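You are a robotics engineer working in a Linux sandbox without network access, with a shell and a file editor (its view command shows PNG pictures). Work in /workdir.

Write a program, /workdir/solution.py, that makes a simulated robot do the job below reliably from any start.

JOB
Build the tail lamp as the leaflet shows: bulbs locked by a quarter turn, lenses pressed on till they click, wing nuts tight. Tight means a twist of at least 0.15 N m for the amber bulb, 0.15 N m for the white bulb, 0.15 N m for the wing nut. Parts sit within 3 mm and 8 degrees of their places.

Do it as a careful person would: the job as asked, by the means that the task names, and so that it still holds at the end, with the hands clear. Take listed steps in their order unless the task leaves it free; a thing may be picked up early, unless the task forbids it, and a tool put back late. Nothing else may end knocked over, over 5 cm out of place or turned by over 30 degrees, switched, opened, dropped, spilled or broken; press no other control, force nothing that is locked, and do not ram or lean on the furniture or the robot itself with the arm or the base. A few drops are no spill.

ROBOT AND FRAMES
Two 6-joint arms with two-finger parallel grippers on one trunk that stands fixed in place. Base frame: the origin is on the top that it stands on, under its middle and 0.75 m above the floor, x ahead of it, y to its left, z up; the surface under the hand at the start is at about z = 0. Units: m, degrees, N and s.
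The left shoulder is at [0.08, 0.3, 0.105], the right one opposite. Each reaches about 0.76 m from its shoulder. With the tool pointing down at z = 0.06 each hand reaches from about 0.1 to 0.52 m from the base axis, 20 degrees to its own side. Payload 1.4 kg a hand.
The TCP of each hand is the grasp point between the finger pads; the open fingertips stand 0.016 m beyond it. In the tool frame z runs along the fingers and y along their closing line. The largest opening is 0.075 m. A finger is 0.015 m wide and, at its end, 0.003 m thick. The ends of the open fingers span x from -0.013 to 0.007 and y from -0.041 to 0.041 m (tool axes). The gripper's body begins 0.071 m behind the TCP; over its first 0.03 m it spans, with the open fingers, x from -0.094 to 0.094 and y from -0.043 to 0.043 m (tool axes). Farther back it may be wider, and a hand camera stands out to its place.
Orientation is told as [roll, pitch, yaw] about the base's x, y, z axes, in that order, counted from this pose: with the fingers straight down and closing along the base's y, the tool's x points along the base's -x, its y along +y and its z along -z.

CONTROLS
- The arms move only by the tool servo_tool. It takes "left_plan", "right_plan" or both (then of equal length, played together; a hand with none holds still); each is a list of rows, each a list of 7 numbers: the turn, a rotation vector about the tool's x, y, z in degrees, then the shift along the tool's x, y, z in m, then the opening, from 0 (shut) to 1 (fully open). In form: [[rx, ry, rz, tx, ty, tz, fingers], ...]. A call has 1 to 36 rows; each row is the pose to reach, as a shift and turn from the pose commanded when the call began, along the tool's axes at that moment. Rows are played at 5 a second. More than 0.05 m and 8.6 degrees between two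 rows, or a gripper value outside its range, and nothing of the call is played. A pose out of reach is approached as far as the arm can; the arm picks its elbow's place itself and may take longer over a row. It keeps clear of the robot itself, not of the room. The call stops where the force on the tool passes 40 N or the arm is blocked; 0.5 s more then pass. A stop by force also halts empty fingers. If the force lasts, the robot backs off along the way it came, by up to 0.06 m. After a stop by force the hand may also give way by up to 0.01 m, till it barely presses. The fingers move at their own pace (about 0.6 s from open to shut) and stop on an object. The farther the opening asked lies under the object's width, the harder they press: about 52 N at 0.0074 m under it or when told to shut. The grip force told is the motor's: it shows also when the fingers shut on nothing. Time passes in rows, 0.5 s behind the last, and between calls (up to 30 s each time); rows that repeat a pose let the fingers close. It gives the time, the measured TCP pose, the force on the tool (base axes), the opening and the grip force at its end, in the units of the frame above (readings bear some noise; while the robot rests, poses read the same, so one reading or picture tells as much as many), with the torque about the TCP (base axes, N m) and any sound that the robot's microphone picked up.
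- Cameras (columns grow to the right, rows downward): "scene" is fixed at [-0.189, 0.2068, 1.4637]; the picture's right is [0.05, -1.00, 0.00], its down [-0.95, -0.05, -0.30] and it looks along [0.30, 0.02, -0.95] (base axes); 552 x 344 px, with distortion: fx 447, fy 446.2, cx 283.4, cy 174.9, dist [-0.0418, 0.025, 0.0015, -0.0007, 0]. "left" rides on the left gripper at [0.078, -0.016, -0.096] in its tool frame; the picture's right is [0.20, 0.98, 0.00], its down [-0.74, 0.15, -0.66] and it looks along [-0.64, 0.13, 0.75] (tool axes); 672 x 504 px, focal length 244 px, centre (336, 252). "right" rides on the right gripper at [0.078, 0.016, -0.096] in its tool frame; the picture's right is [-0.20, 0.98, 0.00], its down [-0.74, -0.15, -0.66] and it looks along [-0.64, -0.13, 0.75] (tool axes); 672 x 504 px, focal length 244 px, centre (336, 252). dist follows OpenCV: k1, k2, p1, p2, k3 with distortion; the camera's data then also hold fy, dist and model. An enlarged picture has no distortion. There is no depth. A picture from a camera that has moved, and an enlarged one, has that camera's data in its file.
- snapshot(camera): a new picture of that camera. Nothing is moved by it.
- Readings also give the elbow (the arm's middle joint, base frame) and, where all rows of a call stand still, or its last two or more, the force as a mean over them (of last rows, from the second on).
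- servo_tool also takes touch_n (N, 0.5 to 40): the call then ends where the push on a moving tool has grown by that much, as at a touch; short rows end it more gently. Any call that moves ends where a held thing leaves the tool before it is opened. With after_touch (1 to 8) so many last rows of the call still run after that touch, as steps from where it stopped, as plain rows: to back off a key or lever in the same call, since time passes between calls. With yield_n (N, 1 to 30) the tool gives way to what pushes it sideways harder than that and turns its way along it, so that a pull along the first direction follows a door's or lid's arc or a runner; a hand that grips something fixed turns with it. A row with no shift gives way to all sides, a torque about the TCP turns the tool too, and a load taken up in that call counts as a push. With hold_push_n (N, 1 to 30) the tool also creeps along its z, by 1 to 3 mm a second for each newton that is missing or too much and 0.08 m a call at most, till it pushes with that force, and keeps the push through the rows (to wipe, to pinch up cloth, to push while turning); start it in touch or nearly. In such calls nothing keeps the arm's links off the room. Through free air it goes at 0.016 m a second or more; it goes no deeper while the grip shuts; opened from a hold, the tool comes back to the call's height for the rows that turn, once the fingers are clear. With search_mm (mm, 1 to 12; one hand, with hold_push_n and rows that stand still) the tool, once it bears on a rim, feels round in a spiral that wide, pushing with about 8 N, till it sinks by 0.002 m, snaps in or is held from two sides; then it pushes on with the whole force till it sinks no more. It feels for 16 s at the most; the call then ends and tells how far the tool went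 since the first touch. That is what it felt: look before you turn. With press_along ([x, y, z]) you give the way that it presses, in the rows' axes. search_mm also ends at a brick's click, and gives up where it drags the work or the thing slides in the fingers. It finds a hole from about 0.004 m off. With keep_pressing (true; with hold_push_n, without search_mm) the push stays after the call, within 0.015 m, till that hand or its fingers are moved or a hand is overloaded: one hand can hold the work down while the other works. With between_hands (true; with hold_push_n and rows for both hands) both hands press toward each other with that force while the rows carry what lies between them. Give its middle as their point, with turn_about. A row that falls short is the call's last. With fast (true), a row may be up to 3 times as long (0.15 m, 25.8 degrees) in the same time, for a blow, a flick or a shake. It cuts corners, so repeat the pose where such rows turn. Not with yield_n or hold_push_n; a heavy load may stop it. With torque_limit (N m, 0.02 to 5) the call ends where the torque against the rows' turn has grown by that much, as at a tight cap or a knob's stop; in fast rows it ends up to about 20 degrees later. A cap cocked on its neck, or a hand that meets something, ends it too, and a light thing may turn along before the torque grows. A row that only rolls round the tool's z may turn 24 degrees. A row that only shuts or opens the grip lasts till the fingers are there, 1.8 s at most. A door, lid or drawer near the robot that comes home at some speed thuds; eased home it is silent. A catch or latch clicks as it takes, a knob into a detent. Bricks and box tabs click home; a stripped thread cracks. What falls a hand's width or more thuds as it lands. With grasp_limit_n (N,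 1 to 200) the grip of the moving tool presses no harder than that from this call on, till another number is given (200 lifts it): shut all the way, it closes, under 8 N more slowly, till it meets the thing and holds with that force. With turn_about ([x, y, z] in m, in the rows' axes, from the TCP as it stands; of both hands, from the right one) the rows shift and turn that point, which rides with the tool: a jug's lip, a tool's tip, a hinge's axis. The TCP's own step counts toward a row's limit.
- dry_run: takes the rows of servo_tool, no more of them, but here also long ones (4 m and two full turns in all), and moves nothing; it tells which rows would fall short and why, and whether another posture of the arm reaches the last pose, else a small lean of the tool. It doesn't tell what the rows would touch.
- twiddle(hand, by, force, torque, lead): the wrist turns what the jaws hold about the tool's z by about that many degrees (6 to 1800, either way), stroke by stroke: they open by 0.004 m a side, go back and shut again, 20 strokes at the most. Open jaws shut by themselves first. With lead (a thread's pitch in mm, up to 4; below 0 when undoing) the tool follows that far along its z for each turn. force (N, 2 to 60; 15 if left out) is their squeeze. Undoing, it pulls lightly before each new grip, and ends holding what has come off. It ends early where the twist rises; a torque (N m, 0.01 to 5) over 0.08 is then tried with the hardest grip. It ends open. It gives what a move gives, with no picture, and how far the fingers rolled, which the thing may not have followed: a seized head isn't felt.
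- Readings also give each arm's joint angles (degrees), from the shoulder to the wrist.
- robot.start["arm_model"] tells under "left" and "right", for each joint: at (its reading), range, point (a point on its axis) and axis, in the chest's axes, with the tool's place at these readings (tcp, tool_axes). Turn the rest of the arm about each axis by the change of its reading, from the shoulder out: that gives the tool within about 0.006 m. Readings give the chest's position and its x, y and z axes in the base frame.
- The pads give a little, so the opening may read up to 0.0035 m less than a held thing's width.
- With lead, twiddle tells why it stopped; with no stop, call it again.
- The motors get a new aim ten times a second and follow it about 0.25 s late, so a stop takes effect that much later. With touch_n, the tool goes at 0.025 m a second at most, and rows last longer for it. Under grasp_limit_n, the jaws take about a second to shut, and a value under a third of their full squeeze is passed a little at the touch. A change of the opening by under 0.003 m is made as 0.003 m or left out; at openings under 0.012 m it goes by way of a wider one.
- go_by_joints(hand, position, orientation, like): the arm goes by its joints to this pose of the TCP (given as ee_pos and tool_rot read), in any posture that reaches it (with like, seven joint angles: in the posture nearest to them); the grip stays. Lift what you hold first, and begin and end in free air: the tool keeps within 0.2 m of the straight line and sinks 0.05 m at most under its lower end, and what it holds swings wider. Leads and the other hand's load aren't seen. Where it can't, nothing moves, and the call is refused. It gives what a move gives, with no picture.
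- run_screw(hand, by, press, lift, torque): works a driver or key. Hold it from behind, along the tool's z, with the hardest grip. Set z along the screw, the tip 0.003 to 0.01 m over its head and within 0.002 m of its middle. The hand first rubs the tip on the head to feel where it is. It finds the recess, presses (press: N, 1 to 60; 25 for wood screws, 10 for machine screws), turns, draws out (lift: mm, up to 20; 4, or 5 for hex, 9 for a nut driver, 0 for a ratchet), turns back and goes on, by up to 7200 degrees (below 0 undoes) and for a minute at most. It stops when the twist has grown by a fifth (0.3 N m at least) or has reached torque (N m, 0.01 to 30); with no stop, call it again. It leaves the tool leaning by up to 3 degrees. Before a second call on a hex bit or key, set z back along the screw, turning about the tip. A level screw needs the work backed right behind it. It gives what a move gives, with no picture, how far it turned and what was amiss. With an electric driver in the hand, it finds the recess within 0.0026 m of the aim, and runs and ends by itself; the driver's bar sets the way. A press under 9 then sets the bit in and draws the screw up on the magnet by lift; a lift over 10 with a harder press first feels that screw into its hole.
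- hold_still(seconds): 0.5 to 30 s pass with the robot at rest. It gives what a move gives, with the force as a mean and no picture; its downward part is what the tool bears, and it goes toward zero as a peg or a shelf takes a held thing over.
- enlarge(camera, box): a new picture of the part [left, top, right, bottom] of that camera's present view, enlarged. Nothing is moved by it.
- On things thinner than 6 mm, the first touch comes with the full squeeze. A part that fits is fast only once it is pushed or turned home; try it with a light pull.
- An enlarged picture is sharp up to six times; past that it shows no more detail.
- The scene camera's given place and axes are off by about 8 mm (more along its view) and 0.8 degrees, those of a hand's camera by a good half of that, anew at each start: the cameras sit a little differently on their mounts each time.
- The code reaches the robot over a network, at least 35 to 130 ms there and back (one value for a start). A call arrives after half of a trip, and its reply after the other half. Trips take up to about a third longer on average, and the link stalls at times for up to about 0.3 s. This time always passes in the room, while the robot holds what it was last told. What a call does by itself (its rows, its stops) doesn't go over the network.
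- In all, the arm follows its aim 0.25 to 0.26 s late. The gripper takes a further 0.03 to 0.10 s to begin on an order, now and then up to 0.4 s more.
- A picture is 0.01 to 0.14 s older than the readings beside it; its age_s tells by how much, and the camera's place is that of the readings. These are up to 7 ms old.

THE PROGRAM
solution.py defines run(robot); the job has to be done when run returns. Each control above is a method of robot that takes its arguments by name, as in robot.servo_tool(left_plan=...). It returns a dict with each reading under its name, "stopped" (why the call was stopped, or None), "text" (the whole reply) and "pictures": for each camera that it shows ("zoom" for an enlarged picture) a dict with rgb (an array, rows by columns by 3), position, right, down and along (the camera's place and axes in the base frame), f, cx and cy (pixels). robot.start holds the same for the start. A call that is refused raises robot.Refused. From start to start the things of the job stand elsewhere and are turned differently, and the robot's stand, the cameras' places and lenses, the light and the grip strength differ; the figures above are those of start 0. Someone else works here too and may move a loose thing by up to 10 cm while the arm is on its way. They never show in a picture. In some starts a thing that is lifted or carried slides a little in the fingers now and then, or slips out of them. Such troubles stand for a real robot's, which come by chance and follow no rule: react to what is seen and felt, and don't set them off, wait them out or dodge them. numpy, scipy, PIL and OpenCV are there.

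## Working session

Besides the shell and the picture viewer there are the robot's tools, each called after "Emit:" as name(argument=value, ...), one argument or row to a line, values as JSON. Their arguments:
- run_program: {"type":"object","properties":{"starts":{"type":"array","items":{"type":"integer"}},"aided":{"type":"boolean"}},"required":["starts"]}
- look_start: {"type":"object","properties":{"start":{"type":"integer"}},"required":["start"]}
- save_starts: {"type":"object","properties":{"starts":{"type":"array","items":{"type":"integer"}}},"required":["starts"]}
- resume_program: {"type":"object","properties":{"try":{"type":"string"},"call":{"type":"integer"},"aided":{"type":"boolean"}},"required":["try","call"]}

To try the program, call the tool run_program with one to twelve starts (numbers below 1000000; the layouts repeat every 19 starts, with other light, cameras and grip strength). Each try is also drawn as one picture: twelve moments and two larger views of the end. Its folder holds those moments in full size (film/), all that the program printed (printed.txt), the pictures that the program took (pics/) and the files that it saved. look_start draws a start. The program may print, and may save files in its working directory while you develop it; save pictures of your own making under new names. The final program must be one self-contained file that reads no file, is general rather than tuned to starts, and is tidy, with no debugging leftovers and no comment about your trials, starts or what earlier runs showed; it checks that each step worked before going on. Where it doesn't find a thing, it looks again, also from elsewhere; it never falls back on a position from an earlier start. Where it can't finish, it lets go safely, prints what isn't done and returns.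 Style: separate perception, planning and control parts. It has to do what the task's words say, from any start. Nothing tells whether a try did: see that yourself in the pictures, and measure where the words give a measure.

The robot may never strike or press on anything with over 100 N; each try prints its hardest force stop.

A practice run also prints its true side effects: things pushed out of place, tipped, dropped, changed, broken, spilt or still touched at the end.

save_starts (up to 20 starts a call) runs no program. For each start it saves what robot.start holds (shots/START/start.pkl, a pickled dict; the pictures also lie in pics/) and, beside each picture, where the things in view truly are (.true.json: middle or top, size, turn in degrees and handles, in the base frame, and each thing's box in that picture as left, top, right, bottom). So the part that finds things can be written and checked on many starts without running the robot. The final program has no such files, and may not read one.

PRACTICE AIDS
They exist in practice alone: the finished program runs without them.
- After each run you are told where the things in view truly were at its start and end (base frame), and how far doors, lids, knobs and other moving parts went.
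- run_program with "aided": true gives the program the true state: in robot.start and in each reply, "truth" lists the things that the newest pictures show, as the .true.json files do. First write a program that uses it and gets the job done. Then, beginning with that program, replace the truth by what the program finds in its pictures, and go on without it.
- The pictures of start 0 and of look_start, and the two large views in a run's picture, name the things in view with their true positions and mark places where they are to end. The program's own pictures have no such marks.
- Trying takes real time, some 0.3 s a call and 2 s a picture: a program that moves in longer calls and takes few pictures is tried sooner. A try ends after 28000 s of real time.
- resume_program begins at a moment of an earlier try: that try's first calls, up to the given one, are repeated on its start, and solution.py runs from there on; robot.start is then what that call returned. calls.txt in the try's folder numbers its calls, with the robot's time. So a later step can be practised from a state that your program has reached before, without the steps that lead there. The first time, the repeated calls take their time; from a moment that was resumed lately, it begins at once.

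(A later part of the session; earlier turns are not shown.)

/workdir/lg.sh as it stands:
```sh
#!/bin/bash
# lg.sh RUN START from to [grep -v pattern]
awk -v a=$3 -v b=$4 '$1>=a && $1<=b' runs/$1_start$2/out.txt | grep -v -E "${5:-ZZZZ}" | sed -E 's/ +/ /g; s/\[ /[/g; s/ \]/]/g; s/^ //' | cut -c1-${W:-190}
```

```bash
cd /workdir && W=200 ./lg.sh 056 117 894 1200 'settle|anchor' | head -120
```

```text
894 1404.7 fit wing_nut 115 0.42 [0. 0. 8.37 0.7 0.49 1.85]
894 1404.7 fit wing_nut 116 0.42 [0. 0. 8.46 0.15 0.21 0.5]
894 1404.7 fit wing_nut 117 0.4 [0. 0. 8.25 -0.37 -0.05 -0.87]
894 1404.7 fit wing_nut 115 0.4 [0. 0. -6.39 0.7 0.49 1.85]
894 1404.7 fit wing_nut 115 0.41 [0. 0. -6.26 0.14 0.21 0.5]
894 1404.7 fit wing_nut 117 0.4 [0. 0. -6.48 -0.38 -0.05 -0.86]
894 1404.7 fit wing_nut 111 0.46 [0. 0. 7.12 0.62 0.43 1.89]
894 1404.7 fit wing_nut 111 0.46 [0. 0. 7.27 0.1 0.17 0.54]
894 1404.7 fit wing_nut 115 0.34 [0. 0. -14.12 -0.34 -0.06 -0.9]
894 1404.7 fit wing_nut 113 0.61 [0. 0. 17.46 0.61 0.49 1.93]
894 1404.7 fit wing_nut 113 0.62 [0. 0. 17.31 0.06 0.2 0.6]
894 1404.7 fit wing_nut 115 0.64 [0. 0. 17.24 -0.48 -0.07 -0.76]
894 1404.7 fit wing_nut 113 0.63 [0. 0. 2.63 0.64 0.53 1.89]
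894 1404.7 fit wing_nut 113 0.62 [0. 0. 2.37 0.06 0.2 0.59]
894 1404.7 fit wing_nut 115 0.65 [0. 0. 2.24 -0.48 -0.08 -0.75]
894 1404.7 fit wing_nut 113 0.63 [0. 0. -12.32 0.65 0.53 1.88]
894 1404.7 fit wing_nut 113 0.62 [0. 0. -12.54 0.08 0.22 0.57]
894 1404.7 fit wing_nut 115 0.65 [0. 0. -12.7 -0.48 -0.07 -0.76]
894 1404.7 fit wing_nut 110 0.44 [0. 0. 11.73 0.7 0.51 1.83]
894 1404.7 fit wing_nut 119 0.43 [0. 0. -8.86 0.2 0.24 0.44]
894 1404.7 fit wing_nut 112 0.44 [0. 0. 11.29 -0.38 -0.04 -0.88]
894 1404.7 fit wing_nut 110 0.43 [0. 0. -2.82 0.71 0.52 1.82]
894 1404.7 fit wing_nut 109 0.42 [0. 0. 10.92 0.2 0.3 0.45]
894 1404.7 fit wing_nut 112 0.46 [0. 0. -2.66 -0.4 -0.05 -0.86]
894 1404.7 fit wing_nut 106 0.41 [0. 0. 0.83 0.71 0.5 1.82]
894 1404.7 fit wing_nut 110 0.43 [0. 0. -1.85 0.18 0.27 0.45]
894 1404.7 fit wing_nut 107 0.44 [0. 0. 1.25 -0.36 -0.01 -0.9]
894 1404.7 fit wing_nut 106 0.41 [0. 0. -12.06 0.71 0.5 1.83]
894 1404.7 fit wing_nut 105 0.4 [0. 0. -12.41 0.16 0.23 0.48]
894 1404.7 fit wing_nut 108 0.44 [0. 0. -11.23 -0.37 -0.03 -0.87]
894 1404.7 fit wing_nut 106 0.4 [0. 0. 1. 0.72 0.48 1.82]
894 1404.7 fit wing_nut 108 0.38 [0. 0. 3.58 0.18 0.2 0.47]
894 1404.7 fit wing_nut 107 0.44 [0. 0. 6. -0.35 -0.07 -0.91]
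894 1404.7 fit wing_nut 106 0.47 [0. 0. -8.15 0.73 0.47 1.82]
894 1404.7 fit wing_nut 106 0.39 [0. 0. -7.56 0.18 0.2 0.48]
894 1404.7 fit wing_nut 109 0.41 [0. 0. -7.42 -0.35 -0.06 -0.9]
894 1404.7 inspect left wing nut[0 126 44] 0.0015 -> [0. 0. 49.3 -0.5 125.9 36.3]
894 1404.7 CHECKPOINT seat12 rss 360
894 1404.7 >> fill wing nut y-0.126
894 1404.7 next_move -> HOP wing nut[-204 -109 7] left g9 final=False cost 8.5 to [8. 29. 148. -132. -2. 2.] q [-71. -1. 135. 13. -18. 24.]
894 1404.7 >> examine wing nut[-204 -109 7] left HOP wing nut[-204 -109 7] left g9 final=False cost 8.5 to [8. 29. 148. -132. -2. 2.] q [-71. -1. 135. 13. -18. 24.]
898 1414.0 fit housing 117 0.9 [0.01 0.16 0.08 -0.4 -0.25 -0.2]
898 1414.0 fit wing_nut 32 0.88 [0. 0. -0.2 -0.14 0.65 0.]
898 1414.0 review . . -> ()
899 1414.0 fit wing_nut 148 0.69 [0.69 3.65 -1.39 -0.9 0.5 -0.21]
899 1414.0 next_move -> HOP wing nut[-205 -108 7] left g9 final=False cost 8.5 to [8. 29. 148. -132. -2. 2.] q [-71. -1. 136. 14. -19. 26.]
899 1414.0 >> perform HOP wing nut[-205 -108 7] left g9 final=False cost 8.5 to [8. 29. 148. -132. -2. 2.] q [-71. -1. 136. 14. -19. 26.] wing nut y-0.126
902 1420.1 fit wing_nut 134 0.85 [0.04 0.21 1.68 0.54 -0.43 -0.05]
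905 1425.4 sink left 0.004664 . -> 0.002919
905 1425.4 ST sink l tcp [-203.4 -98.4 17.2] w 43.2 slack [-0.2 1.4 0.2 -0.2 -0.1 -0.2] F [-0.3 4.5 7.7] T [-0.12 -0.22 0.05]
905 1425.4 come_down left wing nut[-204 -108 7] [119.4 95.5 -38.8 -202.8 -98.9 17.9] 0.043 -> None
905 1425.4 ST come_down l tcp [-203.4 -98.4 17.2] w 43.2 slack [-0.2 1.4 0.2 -0.2 -0.1 -0.2] F [-0.3 4.5 7.7] T [-0.12 -0.22 0.05]
906 1427.2 close_on left wing nut[-204 -108 7] . 25 -> None
906 1427.2 ST close_on l tcp [-201.8 -99.2 17.3] w 30.9 slack [-0.3 1.3 0.3 0.1 -0.4 -0.3] F [1.1 1.8 4.] T [0.07 -0.01 0.]
909 1433.2 fit wing_nut 123 0.59 [-0.07 0.06 -0.04 0.03 0.37 -0.43]
909 1433.2 fit wing_nut 115 0.71 [3.41 -1.94 0.21 0.15 0. -3.87]
911 1437.4 sink left 0.005 . -> 0.001039
911 1437.4 ST sink l tcp [-133.8 -4.4 25.8] w 30.9 slack [0.1 1.6 0.9 -1. 0. -0.7] F [-0.9 1.4 5.3] T [-0.08 0.11 -0.01] load [7.1 27.3 147.1 -131.8 -1. 4.7] raw 9.0 rawtcp 30.1
915 1443.3 put_down left [7.7 28.7 147.6 -132. -1.6 2.5] -> None
915 1443.3 ST put_down l tcp [-133.7 -9.8 59.2] w 42.9 slack [-0.3 -1.7 -1. 1. 0.1 0.] F [0.5 1.1 -3.9] T [-0.1 0.02 -0.03]
915 1443.3 next_move -> HOP wing nut[-133 -6 9] right g0 final=True cost 0.8 to [0. 0. -60. 0. -126. 43.] q [75. 34. 85. 61. 0. -74.]
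915 1443.3 >> examine wing nut[-133 -6 9] right HOP wing nut[-133 -6 9] right g0 final=True cost 0.8 to [0. 0. -60. 0. -126. 43.] q [75. 34. 85. 61. 0. -74.]
921 1460.9 fit housing 147 0.65 [0.02 0.29 -0.06 -1.45 -0.48 -0.21]
921 1460.9 fit wing_nut 27 0.85 [0. 0. 6.56 -1.91 -3.49 0.]
921 1460.9 review . . -> ()
922 1460.9 fit wing_nut 122 0.8 [-0.08 -0.02 0.35 -0.16 -0.25 -0.12]
922 1460.9 next_move -> HOP wing nut[-135 -10 9] right g0 final=True cost 0.8 to [0. 0. -60. 0. -126. 43.] q [76. 32. 88. 60. 0. -81.]
922 1460.9 >> perform HOP wing nut[-135 -10 9] right g0 final=True cost 0.8 to [0. 0. -60. 0. -126. 43.] q [76. 32. 88. 60. 0. -81.] wing nut y-0.126
925 1464.8 fit wing_nut 117 0.82 [-0.14 -0.06 0.27 0.04 0.37 -0.25]
928 1469.3 come_down right wing nut[-135 -9 9] [176.4 -36. 0. -134.5 -9.9 19.] 0.026 -> None
928 1469.3 ST come_down r tcp [-135.2 -10. 18.7] w 26.0 slack [0.3 -0.1 0.2 -0.3 -0.2 -0.1] F [0.5 1.4 0.2] T [-0.01 0.04 0.]
929 1471.4 close_on right wing nut[-135 -9 9] . 25 -> None
929 1471.4 ST close_on r tcp [-135.6 -10.1 18.7] w 12.0 slack [0.2 -0.1 0.2 -0.3 -0.2 -0.1] F [0.6 -1.5 0.3] T [0. 0. 0.02]
933 1481.9 fit housing 125 0.81 [-0.17 -0.08 -0.03 1.18 -0.52 -0.79]
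934 1481.9 fit wing_nut 91 0.66 [-0.08 0.07 6.5 0.32 -0.22 0.07]
934 1481.9 fit wing_nut 87 0.72 [-2.34 -1.33 6.84 0.32 -0.66 -0.48]
937 1485.8 fit housing 163 0.58 [0.05 0.09 0.06 -0.27 0.08 0.53]
938 1485.8 fit wing_nut 90 0.68 [-0.16 -0.02 6.72 0.31 -0.16 0.04]
938 1485.8 fit wing_nut 83 0.73 [-2.3 -1.34 7.46 0.42 -0.81 -0.79]
940 1487.5 fit housing 163 0.67 [0.19 0.43 -0.16 1.36 0.86 2.1]
941 1487.5 fit wing_nut 88 0.7 [-0.24 -0.07 6.75 0.25 -0.12 0.06]
941 1487.5 fit wing_nut 87 0.72 [-2.03 -1.13 7.32 0.33 -0.58 -0.54]
945 1491.9 fit housing 171 0.81 [0.16 0.42 -0.09 1.6 0.83 2.07]
946 1491.9 fit wing_nut 86 0.69 [-0.3 -0.07 6.78 0.17 -0.13 0.06]
946 1491.9 fit wing_nut 84 0.71 [-0.44 -0.16 6.84 0.22 -0.28 -0.13]
953 1500.9 line_up right wing nut y-0.126 [0. 0. -60. 3.5 -124. 45.] -> None
953 1500.9 ST line_up r tcp [3.5 -123.6 66.8] w 12.0 slack [0.3 0.2 -0.2 0.1 0.2 0.1] F [-0.5 -1.5 -1.1] T [-0.01 -0.02 0.01] load [0.4 -0.8 -60. 3.9 -123.5 48.2] raw 51.7 rawtcp 70.3
954 1503.1 sink right 0.009 . -> 0.006339
954 1503.1 ST sink r tcp [3.1 -124. 60.4] w 12.0 slack [0.3 1.6 -0.2 0.1 0.2 0.] F [-3.9 -2.6 2.2] T [-0.01 -0.02 0.01] load [-0.5 -0.4 -60.1 3.2 -124.1 41.8] raw 45.1 rawtcp 63.7
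955 1504.3 push right 3 . 0.4 -> None
955 1504.3 ST push r tcp [3.7 -124.9 60.3] w 12.0 slack [0.2 1.9 0.5 0. -0.4 0.] F [-3.6 -1.9 4.8] T [-0.01 -0.07 -0.03] load [-0.6 -0.4 -60.2 3.8 -125. 41.7] raw 44.8 rawtcp 63.4
957 1507.2 gauge right wing nut y-0.126 [0. 0. -60. 0. -126. 45.] -> .
959 1509.2 fit housing 172 0.87 [0.05 0.13 0.04 1.02 0.29 1.05]
960 1509.2 fit wing_nut 81 0.64 [0.25 0.11 6.38 -0.03 -0.02 -0.24]
960 1509.2 fit wing_nut 85 0.54 [3.86 2.2 5.52 0.12 -0.34 -0.4]
963 1512.2 fit housing 179 0.68 [0.05 0.21 -0.01 1.04 0.47 1.72]
964 1512.2 fit wing_nut 82 0.66 [0.23 0.02 6.43 -0.11 -0. -0.26]
964 1512.2 fit wing_nut 85 0.56 [3.6 2.05 5.24 0.06 -0.33 -0.47]
967 1515.3 fit housing 169 0.63 [0.08 -0.11 0.02 -0.39 0.61 1.02]
968 1515.3 fit wing_nut 83 0.63 [0.21 -0.01 6.37 -0.18 0.01 -0.21]
968 1515.3 fit wing_nut 88 0.53 [4.26 2.39 5.6 -0.13 -0.08 -0.09]
971 1519.5 line_up right wing nut y-0.126 [0. 0. -60. 0. -126. 45.] -> None
971 1519.5 ST line_up r tcp [0.7 -128.3 63.9] w 12.0 slack [-0.3 -0.1 0.1 0.1 0.2 0.1] F [-2. 0. -1.] T [0.02 -0.04 0.] load [1.5 -0.3 -60.4 0.2 -125.9 48.1] raw 55.1 rawtcp 70.8
972 1521.7 sink right 0.007 . -> 0.00674
972 1521.7 ST sink r tcp [0.2 -128.5 57.1] w 12.0 slack [-0.3 1.2 0.1 0.2 0.2 0.1] F [-1.4 -0.8 1.8] T [-0.07 -0.01 -0.03] load [0.5 0.2 -60.4 -0.4 -126.2 41.3] raw 48.0 rawtcp 63.7
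973 1522.9 push right 3 . 0.4 -> None
973 1522.9 ST push r tcp [-0.1 -128.3 56.9] w 12.0 slack [-0.1 1.9 0.5 0.1 -0.4 -0.] F [-1.8 0. 5.2] T [-0.1 0.01 0.03] load [0.5 0.1 -60.4 -0.8 -126. 41.1] raw 47.7 rawtcp 63.4
974 1524.1 push right 6 . 0.4 -> None
974 1524.1 ST push r tcp [-0.4 -128.2 56.5] w 12.0 slack [-0. 2.6 1.1 0.1 -0.9 0.] F [-2.2 -1.1 7.4] T [-0.1 -0.03 0.03] load [0.4 0.1 -60.3 -1.1 -126. 40.7] raw 47.2 rawtcp 62.9
974 1524.1 goes_in right wing nut y-0.126 . -> False
974 1524.1 ST goes_in r tcp [-0.4 -128.2 56.5] w 12.0 slack [-0. 2.6 1.1 0.1 -0.9 0.] F [-2.2 -1.1 7.4] T [-0.1 -0.03 0.03] load [0.4 0.1 -60.3 -1.1 -126. 40.7] raw 47.2 rawtcp 62.9
978 1529.0 fit housing 165 0.93 [-0.08 -0.49 0.21 -2.28 -0.75 -2.25]
979 1529.0 fit wing_nut 93 0.63 [0.22 -0.02 6.67 -0.21 -0.02 -0.15]
979 1529.0 fit wing_nut 97 0.52 [4.06 2.22 5.85 -0.19 -0. 0.09]
984 1534.5 fit housing 161 0.79 [0.06 0.23 -0.07 0.36 0.46 1.09]
985 1534.5 fit wing_nut 86 0.6 [0.18 0.01 6.6 -0.23 -0.02 -0.18]
985 1534.5 fit wing_nut 90 0.5 [3.8 2.2 5.39 -0.21 -0.02 0.04]
988 1537.3 fit housing 167 0.77 [0.13 -0.08 -0.01 0.02 0.94 1.24]
989 1537.3 fit wing_nut 87 0.61 [0.2 -0. 6.54 -0.23 -0.05 -0.14]
989 1537.3 fit wing_nut 88 0.53 [3.41 1.97 5.11 -0.13 -0.04 0.04]
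```

```bash
cd /workdir && W=230 ./lg.sh 056 117 970 1290 'zzzz' | grep -E "ST (goes_in|line_up|close_on)|perform|!!|inspect|next_move" | cut -c1-215 | head -70
```

```text
971 1519.5 ST line_up r tcp [0.7 -128.3 63.9] w 12.0 slack [-0.3 -0.1 0.1 0.1 0.2 0.1] F [-2. 0. -1.] T [0.02 -0.04 0.] load [1.5 -0.3 -60.4 0.2 -125.9 48.1] raw 55.1 rawtcp 70.8
974 1524.1 ST goes_in r tcp [-0.4 -128.2 56.5] w 12.0 slack [-0. 2.6 1.1 0.1 -0.9 0.] F [-2.2 -1.1 7.4] T [-0.1 -0.03 0.03] load [0.4 0.1 -60.3 -1.1 -126. 40.7] raw 47.2 rawtcp 62.9
995 1545.2 ST line_up r tcp [1.4 -127.9 63.] w 12.0 slack [0.2 -0.1 0.2 0.2 -0.2 0.2] F [-0.6 -0.6 -0.4] T [-0.01 -0.03 -0.02] load [0.3 0.2 -59.8 0.6 -125.8 47.2] raw 54.3 rawtcp 70.0
998 1549.8 ST goes_in r tcp [1.7 -129.2 56.2] w 12.0 slack [0.1 2.4 1.1 0. -0.9 0.] F [-0.9 -1.2 7.6] T [-0.09 -0.05 -0.01] load [-0.8 0.5 -60. 0.7 -127.3 40.5] raw 47.0 rawtcp 62.7
1011 1560.5 ST line_up r tcp [0.5 -126.6 63.9] w 12.0 slack [0.3 -0.3 0.3 -0. 0.2 -0.2] F [0.8 -1.1 0.3] T [-0.02 0. 0.02] load [1.1 -0.5 -60.3 -0.2 -124.4 48.4] raw 56.7 rawtcp 72.2
1014 1565.8 ST goes_in r tcp [0.1 -127.8 55.2] w 12.0 slack [0.1 2.4 1.1 0.1 -0.9 0.] F [-0.9 -2.7 7.9] T [-0.11 -0.05 0.] load [-0.3 -0.1 -60.4 -0.9 -125.8 39.6] raw 47.3 rawtcp 62.8
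1025 1575.5 ST line_up r tcp [2.2 -129.1 63.4] w 12.0 slack [-0.3 -0.1 0.2 -0.2 0.2 0.1] F [-0.1 1.4 -0.6] T [-0.01 0.02 0.02] load [0.2 0.5 -59.8 1.1 -127. 48.] raw 55.4 rawtcp 70.8
1028 1580.6 ST goes_in r tcp [1.6 -129.8 56.1] w 12.0 slack [0. 2.4 1.1 0. -0.9 0.] F [-1.7 -1.5 5.9] T [-0.09 -0.01 -0.02] load [-0.9 0.8 -59.7 0.2 -127.8 40.7] raw 47.5 rawtcp 62.9
1043 1593.9 ST line_up r tcp [0.2 -125.2 64.] w 12.0 slack [0.3 0. 0.2 0.2 0.2 -0.1] F [-2.3 -1.3 -0.4] T [0.01 -0.03 0.01] load [0.1 0.2 -59.9 -0.9 -123.2 48.6] raw 55.7 rawtcp 71.0
1046 1598.5 ST goes_in r tcp [0.6 -126.5 56.3] w 12.0 slack [0. 2.4 1.1 0. -0.9 -0.] F [-1.4 -1.1 6.6] T [-0.08 0. -0.01] load [-1. 0.6 -60. -0.6 -124.6 40.9] raw 47.4 rawtcp 62.8
1062 1612.9 ST line_up r tcp [2.6 -130.7 63.4] w 12.0 slack [-0.3 0.1 0.1 0.1 0.3 0.1] F [0.5 1.3 0.4] T [-0.04 0.01 -0.02] load [1. -0.8 -60.2 1.7 -128.6 48.1] raw 59.0 rawtcp 74.3
1065 1618.3 ST goes_in r tcp [0.7 -131.8 52.7] w 12.0 slack [-0.1 2.4 1. 0.1 -0.9 -0.1] F [-1. -1.4 7.7] T [-0.07 0.03 -0.02] load [-0.7 -0.1 -60.2 -0.5 -130. 37.4] raw 47.7 rawtcp 63.0
1075 1626.7 ST line_up r tcp [-0.1 -127.8 62.8] w 12.0 slack [0.3 -0.1 0.2 -0.2 -0.2 -0.] F [0.7 0.4 -0.8] T [-0.01 0.02 0.] load [-0.1 0.1 -59.9 -1.3 -126. 47.5] raw 57.0 rawtcp 72.2
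1078 1632.0 ST goes_in r tcp [-0.6 -129.1 53.9] w 12.0 slack [0. 2.4 1.1 0. -0.9 -0.] F [-2. -1. 6.4] T [-0.09 -0.07 -0.03] load [-1.5 0.7 -60.1 -2. -127.5 38.7] raw 47.6 rawtcp 62.8
1095 1648.0 ST line_up r tcp [2.4 -127.7 63.1] w 12.0 slack [-0. -0.1 0.1 0.2 -0.2 -0.2] F [0.2 1.2 -0.5] T [0. 0.03 -0.01] load [0.8 -0.8 -60.2 1.5 -125.7 47.9] raw 60.0 rawtcp 75.1
1098 1652.7 ST goes_in r tcp [0.4 -128.5 51.6] w 12.0 slack [-0.1 2. 1.1 0.1 -0.8 0.] F [1.2 0.9 6.8] T [-0.1 0.03 0.] load [-1. -0.1 -60.1 -0.8 -126.8 36.4] raw 47.8 rawtcp 63.0
1119 1673.5 ST line_up r tcp [0.8 -128.8 63.1] w 12.0 slack [-0.2 0.1 0.2 0.3 -0.2 -0.1] F [-0.1 -0.6 0.1] T [0.02 0.01 -0.02] load [1. 0.2 -60.2 -0.2 -126.7 48.1] raw 61.3 rawtcp 76.3
1122 1678.1 ST goes_in r tcp [-0.8 -130.4 50.1] w 12.0 slack [-0.1 1.7 0.9 0.1 -0.8 -0.1] F [0.3 0.4 5.5] T [-0.1 0. 0.06] load [-1.1 0.8 -60.2 -2.2 -128.7 35.] raw 47.7 rawtcp 62.8
1141 1696.7 ST line_up r tcp [1.9 -126.2 64.] w 12.0 slack [0.1 0.2 0.2 -0.1 -0.2 0.1] F [-0.7 -0.5 0.5] T [0.02 0. 0.01] load [0.7 0.1 -59.9 0.8 -124.4 49.1] raw 59.8 rawtcp 74.7
1144 1701.4 ST goes_in r tcp [-0.1 -128.3 52.3] w 12.0 slack [0. 2.1 1. -0. -0.9 0.] F [1.2 -0.5 7.1] T [-0.13 0.03 0.] load [-1.2 0.9 -59.9 -1.6 -126.8 37.3] raw 47.6 rawtcp 62.5
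1146 1704.2 !! perform the wing nut would not go in
1159 1725.3 next_move -> HOP wing nut[-113 -183 9] left g0 final=True cost 1.3 to [-0. -0. -135. 0. -126. 43.] q [-72. 46. 65. 70. -1. 48.]
1167 1742.2 next_move -> HOP wing nut[-112 -178 9] left g0 final=True cost 1.3 to [-0. -0. -135. 0. -126. 43.] q [-71. 46. 64. 70. -1. 41.]
1167 1742.2 >> perform HOP wing nut[-112 -178 9] left g0 final=True cost 1.3 to [-0. -0. -135. 0. -126. 43.] q [-71. 46. 64. 70. -1. 41.] wing nut y-0.126
1173 1752.8 ST close_on l tcp [-110.5 -177.5 18.7] w 12.0 slack [0.3 0.3 0.1 -0.2 0.3 -0.3] F [-1.3 1.8 0.] T [0.01 0. -0.01]
1187 1766.2 ST line_up l tcp [3.8 -128.3 66.8] w 12.0 slack [-0.3 -0.2 0.3 -0.1 0.1 0.1] F [0.7 -0.8 0.6] T [-0.03 0.02 -0.04] load [0.7 -0.4 -134.9 3.1 -129.3 48.1] raw 49.9 rawtcp 68.5
1220 1803.3 ST line_up l tcp [1. -125.4 65.8] w 12.0 slack [-0. -0.2 0.1 -0.2 0.2 -0.1] F [2.2 -0.8 0.3] T [0.01 0.04 0.01] load [0.5 -0.8 -135.2 0.3 -126.6 47.3] raw 49.1 rawtcp 67.6
1222 1807.2 ST goes_in l tcp [0.3 -125.7 59.6] w 12.0 slack [-0. 2.4 0.5 -0.1 -0.5 -0.] F [-0.8 1.7 4.1] T [-0.03 0.05 0.] load [0.4 0.1 -135.3 -0.5 -126.7 41.] raw 42.4 rawtcp 60.9
1236 1834.7 ST close_on r tcp [-2.5 -129.2 62.3] w 12.2 slack [0.3 0.2 0.2 -0.1 -0.2 0.2] F [-0.3 -0.7 1.] T [-0.01 -0.06 0.03]
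1248 1857.5 ST close_on r tcp [0. -130.8 60.2] w 12.0 slack [0.3 -0.1 0.2 -0.3 0.2 -0.3] F [2.8 0.1 0.6] T [-0.07 0.13 0.]
1260 1881.2 ST close_on r tcp [-0.4 -129.9 60.9] w 12.0 slack [0.3 0.3 0.3 -0.3 0.3 -0.4] F [2.6 -0.5 1.8] T [-0.04 0.16 0.03]
1272 1906.0 ST close_on r tcp [-0.2 -130.7 61.1] w 12.0 slack [0.4 0.3 0.2 -0.1 0. -0.2] F [-1. -0.9 0.1] T [0.05 0.01 0.]
1284 1930.8 ST close_on r tcp [-0.5 -130.6 59.9] w 12.0 slack [0.3 0.2 0.3 -0.3 0.3 -0.4] F [1.2 0.1 1.5] T [-0.01 0.1 0.04]
```

```bash
cd /workdir && python3 show.py 056 117 3 0.62 966-982 && cat src/g_eyes.py
```

```text
4


# ======================================================================================
# Perception: measuring with the hand cameras
# ======================================================================================

class Eyes:
    """Takes pictures and measures the housing and the parts in them."""

    SIZE, FOCAL = np.array([672, 504]), 244.0
    GOOD = 0.45

    def __init__(self, robot, bench, calibration):
        self.robot, self.bench, self.calibration = robot, bench, calibration

    def view(self, arm, around=None, reach=0.06):
        """A picture; with a point to look at, an enlarged one of what lies within reach of it."""
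        mount = self.calibration.mount(arm.side)
        camera = arm.tool @ mount
        local = None if around is None else apply(inv(camera), around)
        if local is None or local[2] < reach:
            picture = self.robot.snapshot(camera=arm.side)["pictures"][arm.side]
        else:
            half = np.clip(reach / local[2] * self.FOCAL * 4 / 3, 57, self.SIZE[0] / 2) * np.array([1, 0.75])
            centre = np.clip(local[:2] / local[2] * self.FOCAL + self.SIZE / 2, half, self.SIZE - half)
            box = np.round(np.r_[centre - half, centre + half]).astype(int).tolist()
            picture = self.robot.enlarge(camera=arm.side, box=box)["pictures"]["zoom"]
        return View(picture, camera, [(inv(mount) @ T, solids) for T, solids in gripper_scene(arm.width)])

    def close_up(self, arm, part, margin=0.005):
        return self.view(arm, part.middle, max(0.04, 1.1 * part.kind.reach + margin))

    def scene(self, arm, *without):
        if arm.load:
            arm.load.part.pose = arm.tool @ arm.load.pose
        return self.bench.scene(*without)

    def measure_fingertips(self, arm):
        """Finds the camera's mount from the outline of the open fingers."""
        view = self.view(arm, apply(arm.tool, EZ * 0.004), 0.045)
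        view.gripper = []
        tool = arm.tool
        fingers = [Solid(apply(T, solid.points), "finger", solid.traced)
                   for T, solids in gripper_scene(arm.width) for solid in solids]
        fit = fit_outline([view], tool, fingers, self.scene(arm), freedom(0.3 * DEG, 4 * MM), view.pose[:3, 3])
        if fit.score > self.GOOD:
            turn = np.kron(np.eye(2), tool[:3, :3])
            self.calibration.add_fingertips(arm.side, inv(fit.pose) @ view.pose, turn.T @ fit.information @ turn)
        return fit

    def correct(self, arm, view, camera, information):
        """Takes in a measured camera pose: the calibration learns from it and the rest is corrected."""
        view.pose = camera
        self.calibration.add_sighting(arm.side, arm.reading, arm.aim, camera, information)
        arm.correction = camera @ inv(self.calibration.camera(arm.side, arm.reading, arm.aim)[0])

    def anchor(self, arm, view, least=GOOD):
        """Measures the camera against the housing."""
        housing, steps = self.bench.housing, 1.3 * self.calibration.doubt(arm.side, arm.reading, arm.aim)
        fit = fit_outline([view], housing.pose, HOUSING, self.scene(arm, housing), steps, view.pose[:3, 3])
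        if fit.score > least and fit.count * fit.score > 50:
            self.correct(arm, view, inv(fit.pose) @ view.pose, fit.information)
            return fit
        return None

    def fit_part(self, arm, view, part, T, steps, **options):
        return fit_outline([view], T, part.kind.looks(T), self.scene(arm, part), steps, apply(T, part.kind.middle),
                           **options)

    def measure(self, arm, view, part, shift, turn, least=GOOD):
        """Measures a part at rest near where it is thought to be, and tells whether it fits there.

        Its height and tilt tell about the camera, though a nut is too small to tell much.
        On its side a nut may have rolled, which makes no difference to its grasps.
        """
        middle = part.middle
        to_part = lever(middle - view.pose[:3, 3])
        doubt = 1.3 * norm(to_part @ self.calibration.doubt(arm.side, arm.reading, arm.aim))
        lying, own = tilt_of(part.pose) > 30 * DEG, np.eye(6)[:, 2:5]
        height = doubt[5] / (4 if part.kind is NUT else 1)
        steps = freedom((*doubt[:2], turn * (lying or part.kind.folds > 0)), (shift, shift, height))
        if lying and part.kind is NUT:
            own = np.c_[own, np.r_[part.pose[:3, 2], 0, 0, 0]]
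            steps = np.c_[steps, 11 * DEG * own[:, 3]]
        fit = self.fit_part(arm, view, part, part.pose, steps)
        if fit.score > least:
            seen, part.pose = (nudged(pose(middle), ways @ ways.T @ fit.step) @ pose(-middle) @ part.pose
                               for ways in (own, own[:, :3]))
            shared = fit.information @ own
            known = fit.information - shared @ np.linalg.solve(own.T @ shared + np.eye(own.shape[1]), shared.T)
            self.correct(arm, view, seen @ inv(fit.pose) @ view.pose, to_part.T @ known @ to_part / 2)
        return fit.score > least

    def try_every_way(self, arm, view, part):
        """Lays a part in the rest and heading that fit best round where its bulk seems to be."""
        kind, steps = part.kind, freedom((0, 0, 10 * DEG), (4 * MM, 4 * MM, 1.5 * MM))
        bulk = np.average(kind.balls[:, :3], 0, kind.balls[:, 3] ** 3)
        guesses = [shifted(T, (apply(part.pose, bulk) - apply(T, bulk)) * (1, 1, 0))
                   for rest in kind.rests for T in kind.headings(rest, 20 * DEG)]
        fit, guess = max(((self.fit_part(arm, view, part, T, steps), T) for T in guesses), key=lambda pair: pair[0].evidence)
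        if fit.score > self.GOOD:
            part.pose = shifted(fit.pose, EZ * (guess - fit.pose)[2, 3])

    def measure_load(self, arm):
        """Measures how the part sits in the fingers: first near where it was gripped, then as if it had slid.

        A nut that is held by its hub may have spun, which makes no difference to how it is set on.
        """
        load, tool, kind = arm.load, arm.tool, arm.load.part.kind
        middle, gripped = apply(tool @ load.pose, kind.middle), tool @ load.gripped
        view, askew = self.view(arm, middle, max(0.04, 1.2 * kind.reach)), (0.4 + (not kind.folds)) * DEG
        spins = kind is NUT and load.grasp.fitting

        def fit_within(turn, shift, slide):
            steps = np.c_[freedom((askew, turn, askew), (shift, 0.3 * MM, shift), tool[:3, :3]),
                          np.r_[0, 0, 0, EZ * slide], np.r_[gripped[:3, 2] * 10 * DEG * spins, 0, 0, 0]]
            fit = self.fit_part(arm, view, load.part, gripped, steps)
            fit.pose = fit.pose @ flat(0, 0, -yaw_of(inv(gripped) @ fit.pose) * spins)
            return fit

        near, far = fit_within(0.7 * DEG, 0.6 * MM, 0.1 * MM), fit_within(4 * DEG, 1.5 * MM, 3 * MM)
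        across_view = norm(np.cross(far.step[3:], unit(middle - view.pose[:3, 3])))
        plain = near.score < self.GOOD or across_view > MM or tilt_of(inv(gripped) @ far.pose) > 2 * DEG
        if plain and far.score > max(near.score + 0.15, self.GOOD):
            load.pose = load.gripped = inv(tool) @ far.pose
        elif near.score > self.GOOD:
            load.pose = inv(tool) @ near.pose

    def fit_on_stud(self, arm, view, part, doubt):
        """The best fit of a nut on its stud, at any heading and within some doubt of its height."""
        steps, levels = freedom((0, 0, 8 * DEG), (0.7 * MM, 0.7 * MM, MM)), round(doubt / (1.5 * MM))
        guesses = [part.pose @ flat(0, 0, yaw * DEG, level * 2 * MM)
                   for yaw in range(-90, 90, 15) for level in range(-levels, levels + 1)]
        return max((self.fit_part(arm, view, part, T, steps, tries=1) for T in guesses), key=lambda fit: fit.evidence)

    def measure_heading(self, arm, part):
        """Measures how a nut on its stud is turned; gives by how much that differs from what was thought."""
        fit = self.fit_on_stud(arm, self.close_up(arm, part), part, 0)
        turn = wrap(yaw_of(fit.pose) - yaw_of(part.pose), np.pi) * (fit.score > self.GOOD)
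        part.pose = part.pose @ flat(0, 0, turn)
        return turn

    def inspect(self, arm, part, doubt):
        """The pose of a part in the housing that is within some doubt of where it is thought; None if it is not seen."""
        self.anchor(arm, self.view(arm, np.array((0, 0.6 * part.middle[1], FLOOR)), 0.13))
        view, turn = self.close_up(arm, part), doubt / max(part.kind.reach, 0.025)
        if part.kind is NUT:
            fit = self.fit_on_stud(arm, view, part, doubt)
        else:
            fit = self.fit_part(arm, view, part, part.pose, freedom((turn, turn, turn * bool(part.kind.folds)), doubt))
        return fit.pose if fit.score > self.GOOD else None
```

View /workdir/tmp/a.png

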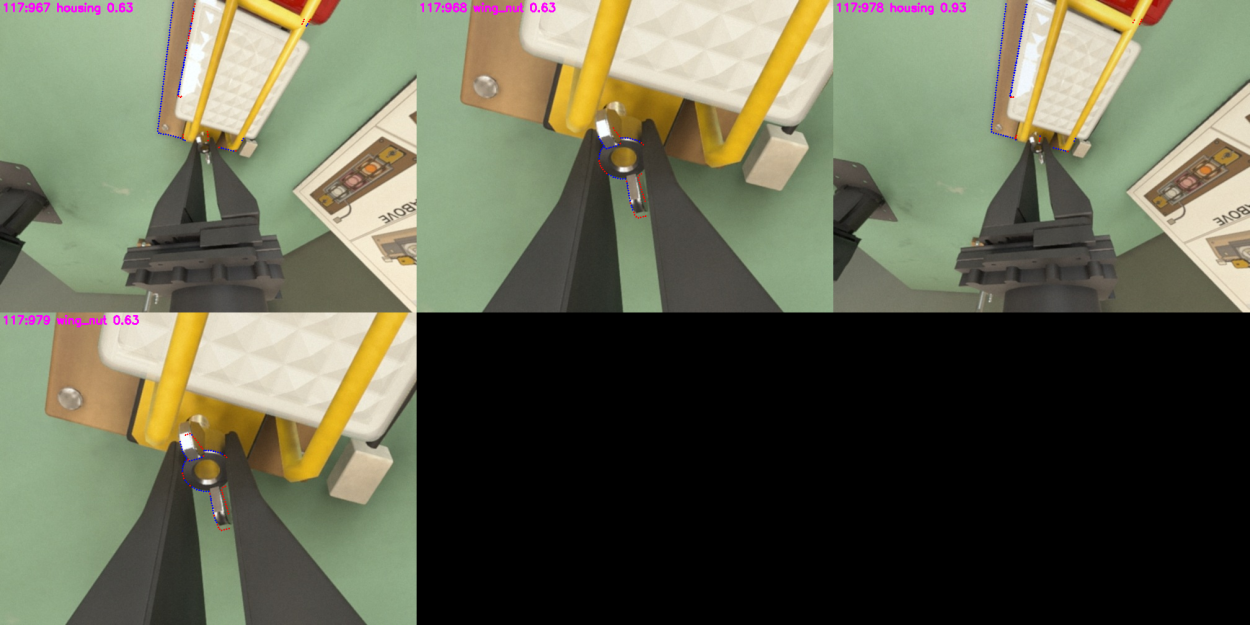

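```bash
cd /workdir && cat t93.py; python3 t93.py 047 051 055 056 | tail -90
```

```text
import glob,re,numpy as np,collections,sys
rows=[]
for d in sorted(sum((glob.glob(f'runs/{r}_start*') for r in sys.argv[1:]),[])):
    L=open(d+'/out.txt').read().split('\n');cur=None
    for l in L:
        m=re.search(r'>> perform HOP wing nut\S* ?.*? (left|right) g(\d+) final=True',l)
        if '>> perform' in l or '>> fasten' in l or '>> recover' in l:
            if cur and cur['n']: rows.append(cur)
            cur=dict(d=d[5:],side=m[1],g=int(m[2]),n=0,ok=False,hc=[],call=int(l.split()[0]),last=None) if m else None
        if not cur: continue
        if ' goes_in ' in l and '->' in l: cur['n']+=1;cur['ok']='True' in l
        m=re.search(r'fit housing (\d+)',l)
        if m: cur['hc'].append(int(m[1]))
        m=re.search(r'ST line_up . tcp \[(.*?)\].*load \[(.*?)\]',l)
        if m: cur['tcp']=np.array(m[1].split(),float);cur['load']=np.array(m[2].split(),float)
        m=re.search(r'ST push . tcp.*load \[(.*?)\]',l)
        if m and cur['last'] is None: cur['last']=float(m[1].split()[-1])
for r in sorted(rows,key=lambda r:(r['g'],r['n'])):
    off=(r['tcp']-r['load'][3:])[:2];r['in']=off[1]*np.sign(r['load'][4])/np.hypot(*off)
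C=collections.defaultdict(list)
for r in rows: C[r['g']].append(r)
for g in sorted(C):
    print('g',g,len(C[g]),'pecks',sorted(r['n'] if r['ok'] else 99 for r in C[g]));print('   gauge z',np.round(np.percentile([r['last'] for r in C[g]],[0,25,50,75,100]),1))
    for r in C[g]:
        if r['n']>1: print('    ',r['d'],r['call'],r['side'],r['n'],r['ok'],'housing pts',int(np.median(r['hc'])),'cam out',round(r['in'],1),'gauge',r['last'],'load',r['load'][3:])
print('housing pts of first-time successes',sorted(int(np.median(r['hc'])) for r in rows if r['n']==1))
g 0 60 pecks [1, 1, 1, 1, 1, 1, 1, 1, 1, 1, 1, 1, 1, 1, 1, 1, 1, 1, 1, 1, 1, 1, 1, 1, 1, 1, 1, 1, 1, 1, 1, 1, 1, 1, 1, 1, 1, 1, 1, 1, 1, 1, 1, 1, 1, 1, 1, 1, 1, 1, 1, 1, 1, 1, 1, 1, 1, 1, 1, 99]
   gauge z [40.3 44.1 44.5 44.8 45.4]
     056_start117 922 right 10 False housing pts 166 cam out 0.9 gauge 41.7 load [   0.8 -124.4   49.1]
g 1 15 pecks [1, 1, 1, 1, 1, 1, 1, 1, 1, 1, 1, 1, 4, 7, 99]
   gauge z [43.6 44.2 44.4 44.7 45.1]
     047_start79 934 left 4 True housing pts 48 cam out -1.0 gauge 44.4 load [  -0.  -128.    47.3]
     051_start98 908 left 7 True housing pts 60 cam out -1.0 gauge 44.9 load [  -0.7 -125.8   48.6]
     055_start101 720 right 8 False housing pts 58 cam out -1.0 gauge 44.7 load [  2.  125.6  48.5]
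g 3 4 pecks [1, 1, 1, 99]
   gauge z [44.3 45.  45.2 45.2 45.2]
     055_start109 720 left 8 False housing pts 184 cam out 0.9 gauge 45.2 load [  1.5 125.1  47.2]
g 4 1 pecks [1]
   gauge z [44.1 44.1 44.1 44.1 44.1]
housing pts of first-time successes [0, 23, 45, 48, 49, 58, 60, 61, 62, 63, 68, 93, 98, 102, 103, 107, 110, 117, 120, 126, 132, 144, 147, 150, 151, 152, 153, 153, 156, 156, 156, 158, 158, 158, 158, 160, 160, 161, 161, 161, 162, 162, 162, 163, 164, 165, 165, 166, 166, 166, 166, 166, 167, 169, 169, 169, 171, 171, 173, 173, 174, 174, 175, 175, 177, 177, 182, 183, 186, 186, 186, 190, 234, 241, 273]/workdir/t93.py:19: RuntimeWarning: invalid value encountered in scalar divide
  off=(r['tcp']-r['load'][3:])[:2];r['in']=off[1]*np.sign(r['load'][4])/np.hypot(*off)
```

```bash
cd /workdir && cat src/l_routes.py
```

```text
# ======================================================================================
# Planning: grasps, and stops on the way where one grasp will not do
# ======================================================================================

@dataclass
class Hop:
    """One carry: an arm takes a part with a grasp and brings it to a pose, which may be its seat."""
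    part: Thing
    arm: object
    grasp: Grasp
    source: np.ndarray
    target: np.ndarray
    final: bool
    cost: float

    @property
    def start(self):
        return self.source @ self.grasp.tool


@dataclass
class Shove:
    """The shut fingers push a part along the table, from where no hand can take it."""
    RUN = 0.048

    part: Thing
    arm: object
    start: np.ndarray
    along: np.ndarray
    run_up: float
    hover: float
    frees: bool
    cost: float


class Planner:
    HOVER, LIFT = 0.035, 0.017
    STEP, TILT = 7.5 * DEG, 9 * DEG
    HOP_COST = 6.0

    def __init__(self, bench, calibration, arms):
        self.bench, self.calibration, self.arms = bench, calibration, arms

    def supposing(self, without, *added):
        return Planner(self.bench.changed(without, *added), self.calibration, self.arms)

    def other(self, arm):
        return self.arms[SIDES[1 - SIDES.index(arm.side)]]

    def blocks(self, *without):
        return self.bench.blocks(*without) + self.calibration.fixed_blocks()

    def space(self, arm, *without, alone=False):
        """The room of an arm as it is now; alone leaves out the other arm."""
        load = arm.load
        balls = load and np.c_[apply(load.pose, load.part.kind.balls[:, :3]), load.part.kind.balls[:, 3]]
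        blocks = self.blocks(load and load.part, *without) + ([] if alone else arm_blocks(self.other(arm)))
        return Space(arm, blocks, max(arm.width, arm.opening), balls)

    @staticmethod
    def posture_costs(space, tools, rise=HOVER):
        """What speaks against standing at each tool pose and coming down to it; infinite where it cannot be."""
        raised = tools + pose(EZ * rise) - np.eye(4)
        low, high = space.arm.joints_for(tools), space.arm.joints_for(raised)
        room = np.minimum(space.room(low), space.room(high))
        costs, gap, least = np.full(len(tools), np.inf), np.full(len(tools), -1.0), 0.5 * MM
        able = np.flatnonzero((room > 2.5 * DEG) & (tools[:, 2, 2] < -0.5))
        if len(able):
            gap[able] = space.gaps(low[able], 0.006)
            able = able[gap[able] > least]
        if len(able):
            able = able[space.gaps((low[able] + high[able]) / 2, 0.006) > least]
            costs[able] = (2.5 * (1 + tools[able, 2, 2]) + np.exp(-room[able] / (6 * DEG))
                           + np.exp(-gap[able] / 0.002) + 0.1 * low[able, 5] ** 2)
        return costs

    def grasp_table(self, part, placings, seat=None, cramped=False):
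        """For each placing of a part, each arm and each grasp: the cost, and the twin pose that has it."""
        kind, blocks, arms = part.kind, self.blocks(part), list(self.arms.values())
        twins = [kind.twins(T) for T in placings]
        everyone = np.vstack(twins)
        costs = np.full((len(everyone), len(arms), len(kind.grasps)), np.inf)
        for (side, arm), (index, grasp) in itertools.product(enumerate(arms), enumerate(kind.grasps)):
            if seat is None or grasp.fitting:
                opening, rise = (seat.release, seat.approach - seat.rest) if seat else (grasp.opening, self.HOVER)
                space = Space(arm, blocks, opening, cramped=cramped)
                costs[:, side, index] = self.posture_costs(space, everyone @ grasp.tool, rise) + grasp.cost / 2
        split = np.split(costs, np.cumsum([len(some) for some in twins])[:-1])
        return np.array([some.min(0) for some in split]), np.array([t[some.argmin(0)] for t, some in zip(twins, split)])

    def can_take(self, part):
        return np.isfinite(self.grasp_table(part, [part.pose])[0]).any()

    def free_spots(self, part, count):
        """Places on the table, between the arms and well clear of all else."""
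        base = self.calibration.base
        spots = apply(base, [(x, y, 0.01) for x in np.arange(0.12, 0.46, 0.02) for y in np.arange(-0.5, 0.51, 0.02)])
        clear = np.min([piece.distance(spots) for piece in self.blocks(part)], 0) - min(part.kind.reach, 0.05)
        ranges = np.array([norm(spots - self.calibration.foot(side)[:3, 3]) for side in SIDES])
        merit = (np.minimum(clear, 0.05) - 0.15 * np.abs(ranges - 0.33).max(0) - 0.05 * norm(spots)
                 - 10 * (clear < 0.018))
        chosen = []
        while len(chosen) < count and merit.max() > -5:
            chosen.append(spots[merit.argmax()])
            merit[norm(spots - chosen[-1]) < 0.065] = -10
        return chosen

    def stops(self, part):
        """Ever longer lists of poses in which the part can be put down on the way."""
        kind, blocks = part.kind, self.blocks(part) + [block(0.065, 0.165, 0, 0.1)]
        for count in (5, 14, 40):
            found = [flat(*spot[:2]) @ T for spot in self.free_spots(part, count) for rest in kind.stops
                     for T in kind.headings(rest, 30 * DEG)]
            found = [T for T in found if Thing(kind, T).gap_to(blocks) > 0.012]
            if found:
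                yield found

    def route(self, part, seat=None, failed=(), cramped=False):
        """The first hop of the cheapest way of a part to a seat, or else to any free place; None if there is none.

        An arm and a grasp cost more at the places where they have failed.
        """
        kind, arms = part.kind, list(self.arms.values())

        def cheapest(costs, targets, final):
            placing, side, index = np.unravel_index(costs.argmin(), costs.shape)
            return Hop(part, arms[side], kind.grasps[index], sources[side, index], targets[placing, side, index],
                       final, costs.min())

        def table(placings, **options):
            costs, poses = self.grasp_table(part, placings, **options)
            for hop in (move for move in failed if isinstance(move, Hop) and move.part.kind is kind):
                near = norm(np.array(placings)[:, None, :3, 3] - [hop.source[:3, 3], hop.target[:3, 3]]).min(1) < 0.04
                costs[near, arms.index(hop.arm)] += [2.5 if grasp is hop.grasp else 1.0 for grasp in kind.grasps]
            return costs, poses

        (take,), (sources,) = table([part.pose], cramped=cramped)
        if not np.isfinite(take).any():
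            return None
        if seat:
            fit, goals = table(seat.goals(), seat=seat)
            if np.isfinite(take + fit).any():
                return cheapest(take + fit, goals, True)
        for stops in self.stops(part):
            put, poses = table(stops)
            get = table([kind.settled(T) for T in stops])[0] if len(kind.stops) > 1 else put
            onward = (get + fit.min(0)).min((1, 2)) if seat else np.zeros(len(stops))
            onward = np.minimum(onward, self.HOP_COST + (get + (put + onward[:, None, None]).min(0)).min((1, 2)))
            total = take + put + onward[:, None, None] + self.HOP_COST
            if np.isfinite(total).any():
                return cheapest(total, poses, False)
        return None

    def shove(self, part, done, failed, cramped=False):
        """The best push that brings a part into the open, undoes no earlier one and is unlike those that failed."""
        kind, blocks, options = part.kind, self.blocks(part), []
        tilts = [np.eye(3)] + [rot(rot(EZ * k * 60 * DEG) @ EX * tilt * DEG) for k in range(6) for tilt in (15, 30, 42)]
        axes = [tilt @ tool_axes(yaw) for tilt in tilts for yaw in np.arange(12) * 30 * DEG]
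        spots = apply(part.pose, kind.balls[:, :3]) - part.middle
        done, failed = ([move for move in moves if isinstance(move, Shove) and move.part.kind is kind]
                        for moves in (done, failed))
        run_up, hover = max(0.012, 0.8 * part.middle[2]), max(self.HOVER, 2 * part.middle[2] + self.LIFT + 0.003)
        for heading in np.arange(24) * 15 * DEG:
            along = rot(EZ * heading) @ EX
            if min(part.gap_to(blocks, along * run) for run in (0.01, 0.03, 0.05, 0.07)) < min(part.gap_to(blocks) - MM, 0.004):
                continue
            tip = part.middle * (1, 1, 0) - along * ((kind.balls[:, 3] - spots @ along).max() + run_up) + EZ * 0.004
            starts = np.array([pose(tip - R[:, 2] * FINGERTIP, R) for R in axes])
            moved = Thing(kind, shifted(part.pose, along * Shove.RUN))
            frees = self.supposing(part, moved).can_take(moved)
            outcome = (4 * (not frees) - 50 * min(moved.gap_to(blocks), 0.04)
                       + 3 * sum(max(0, -along @ shove.along) for shove in done)
                       + 1.5 * sum(along @ shove.along > 0.9 for shove in failed))
            for arm in self.arms.values():
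                costs = self.posture_costs(Space(arm, self.blocks(), 0.0, cramped=cramped), starts, hover) + outcome
                for run in np.array([0.5, 1]) * (run_up + Shove.RUN):
                    costs += self.posture_costs(Space(arm, blocks, 0.0, cramped=cramped), starts + pose(along * run) - np.eye(4), hover) / 2
                options.append(Shove(part, arm, starts[costs.argmin()], along, run_up, hover, frees, costs.min()))
        return min((shove for shove in options if shove.cost < np.inf), key=lambda shove: shove.cost, default=None)

    @staticmethod
    def over_housing(part):
        return part.gap_to([block(0.032, 0.14, FLOOR, 0.2)]) < 0

    def hindrances(self, seat, parts):
        """Loose things that lie over the housing, or that no hand could take once the seat is filled."""
        later = self.supposing(None, Thing(seat.kind, flat(0, seat.y, 0, seat.home), True))
        return [other for other in self.bench.loose()
                if other not in parts and (self.over_housing(other) or not later.can_take(other))]

    def moves(self, seat, done, failed):
        """What might be done next for a seat, the best first; None for what cannot be done."""
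        parts, moved = self.bench.loose(seat.kind), [move.part for move in done]
        parts = [part for part in parts if self.over_housing(part)] or parts
        for other in self.hindrances(seat, parts):
            if other not in moved:
                yield self.route(other, None, failed)
        yield min(filter(None, (self.route(part, seat, failed) for part in parts)), key=lambda hop: hop.cost, default=None)
        for part, other in itertools.product(parts, self.bench.loose()):
            near = min(norm(other.middle - part.middle), norm(other.middle - EY * seat.y)) < other.kind.reach + 0.11
            if near and other is not part and other not in moved and self.supposing(other).route(part, seat):
                yield self.route(other, None, failed)
        shoves = [shove for shove in (self.shove(part, done, failed) for part in parts) if shove]
        yield from (shove for shove in shoves if shove.frees)
        if len(failed) < 4 or not shoves:
            yield from (self.route(part, seat, failed, cramped=True) for part in parts)
        yield from shoves
        yield from (self.shove(part, done, failed, cramped=True) for part in parts)

    def next_move(self, seat, done, failed):
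        return next(filter(None, self.moves(seat, done, failed)), None)

    def stop_for(self, arm):
        """Where an arm can put down what it holds."""
        load = arm.load
        for stops in itertools.chain(self.stops(load.part), [[load.origin]]):
            twins = np.vstack([load.part.kind.twins(T) for T in stops])
            costs = self.posture_costs(Space(arm, self.blocks(load.part), load.grasp.opening), twins @ load.grasp.tool)
            if np.isfinite(costs).any():
                return twins[costs.argmin()]
        raise Trouble(f"there is no room to put down the {load.part.kind.name}")

    def stance(self, tools, opening, *without):
        """The arm and the one of these tool poses that suit each other best."""
        arms = list(self.arms.values())
        costs = np.array([self.posture_costs(Space(arm, self.blocks(*without), opening), np.array(tools), self.LIFT)
                          for arm in arms])
        if not np.isfinite(costs).any():
            raise Trouble("no hand can get there")
        side, index = np.unravel_index(costs.argmin(), costs.shape)
        return arms[side], tools[index]

    def stroke(self, part, wanted):
        """The arm that turns a standing part farthest clockwise, and the tool's poses along that turn.

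        The tool tilts away from the housing's middle, and may lean over from one turning grasp to the next.
        """
        grasps, blocks, count, options = part.kind.turning_grasps, self.blocks(part), round(2 * np.pi / self.STEP), []
        tilt = np.r_[-self.TILT * part.pose[1, 3] / STUDS[0], np.zeros(5)]
        tools = np.array([[nudged(part.pose @ flat(0, 0, -k * self.STEP) @ grasp.tool @ pose(EZ * 0.012), tilt)
                           @ pose(EZ * -0.012) for k in range(count)] for grasp in grasps])
        leaning = np.abs(np.arange(len(grasps))[:, None] - np.arange(len(grasps)))
        leaning = np.where(leaning > 1, np.inf, leaning)
        for arm in self.arms.values():
            shut, opened = (np.array([self.posture_costs(Space(arm, blocks, width), row, rise) for row in tools])
                            for width, rise in ((grasps[0].width, 0.0), (grasps[0].opening, self.LIFT)))
            for first in range(0, count, count // (part.kind.folds or count)):
                spent, ways = opened[:, first], [[tool] for tool in tools[:, first]]
                for steps in range(1, round(wanted / self.STEP) + 1):
                    at, before = (first + steps) % count, (spent + leaning).argmin(1)
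                    spent = (spent + leaning).min(1) + shut[:, at] / 4
                    if not np.isfinite(spent).any():
                        break
                    ways = [ways[index] + [tool] for index, tool in zip(before, tools[:, at])]
                    total = spent + opened[:, at]
                    options.append((total.min() - 3 * steps, arm, ways[total.argmin()]))
        cost, arm, way = min(options, key=lambda option: option[0], default=(np.inf, None, None))
        if not np.isfinite(cost):
            raise Trouble(f"no hand can turn the {part.kind.name}")
        return arm, np.array(way)

    def outlooks(self, arm, point, distances=(0.08, 0.11, 0.15, 0.2), leans=(0, -0.25, 0.3, 0.6), like=None):
        """Joint angles from which the arm's camera sees a point beyond its fingertips, best first."""
        axes = [(tool_axes(yaw, lean), lean) for yaw in np.arange(24) * 15 * DEG for lean in leans]
        tools = np.array([pose(point - distance * R[:, 2], R) for distance in distances for R, _ in axes])
        costs = np.array([1.5 * max(lean, 0) + 4 * distance for distance in distances for _, lean in axes])
        space, q = self.space(arm, alone=True), arm.joints_for(tools)
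        able = np.flatnonzero(space.room(q) > 4 * DEG)
        if len(able):
            able = able[space.gaps(q[able]) > Space.TRAVEL_GAP]
        roll = q[able, 5] - (0 if like is None else like[5])
        return q[able[np.argsort(costs[able] + 0.3 * np.abs(roll))]]

    def varied_outlooks(self, arm, point, count):
        """A few outlooks on a point that differ as much as can be."""
        q, chosen = self.outlooks(arm, point, (0.11, 0.14, 0.2), (0, 0.35, 0.7)), [0]
        while len(chosen) < min(count, len(q)):
            chosen.append(norm((q[:, None] - q[chosen]) * (1, 1, 1, 1, 1, 0.5)).min(1).argmax())
        return sorted(q[chosen], key=lambda joints: joints[5]) if len(q) else []

    def elbow_room(self, arm, joints, other_joints):
        """How far an arm stays from the other one when they have these joint angles."""
        centres, radii, _ = self.space(arm).body(joints[None])
        return min((piece.distance(centres) - radii).min() for piece in arm_blocks(self.other(arm), other_joints))

    def parking(self, arm, other_goal):
        """Joint angles with the hand drawn in and turned away, that leave the other arm room at its goal."""
        outward = 1 if arm.side == "left" else -1
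        q = np.array([perch(outward * swing * DEG, radius, 0.16) for swing in (60, 80, 40, 100, 120, 20)
                      for radius in (0.17, 0.14, 0.24, 0.3)])
        left_over = [self.elbow_room(self.other(arm), other_goal, joints) for joints in q]
        return q[np.minimum(self.space(arm, alone=True).gaps(q, 0.04), left_over).argmax()]
```

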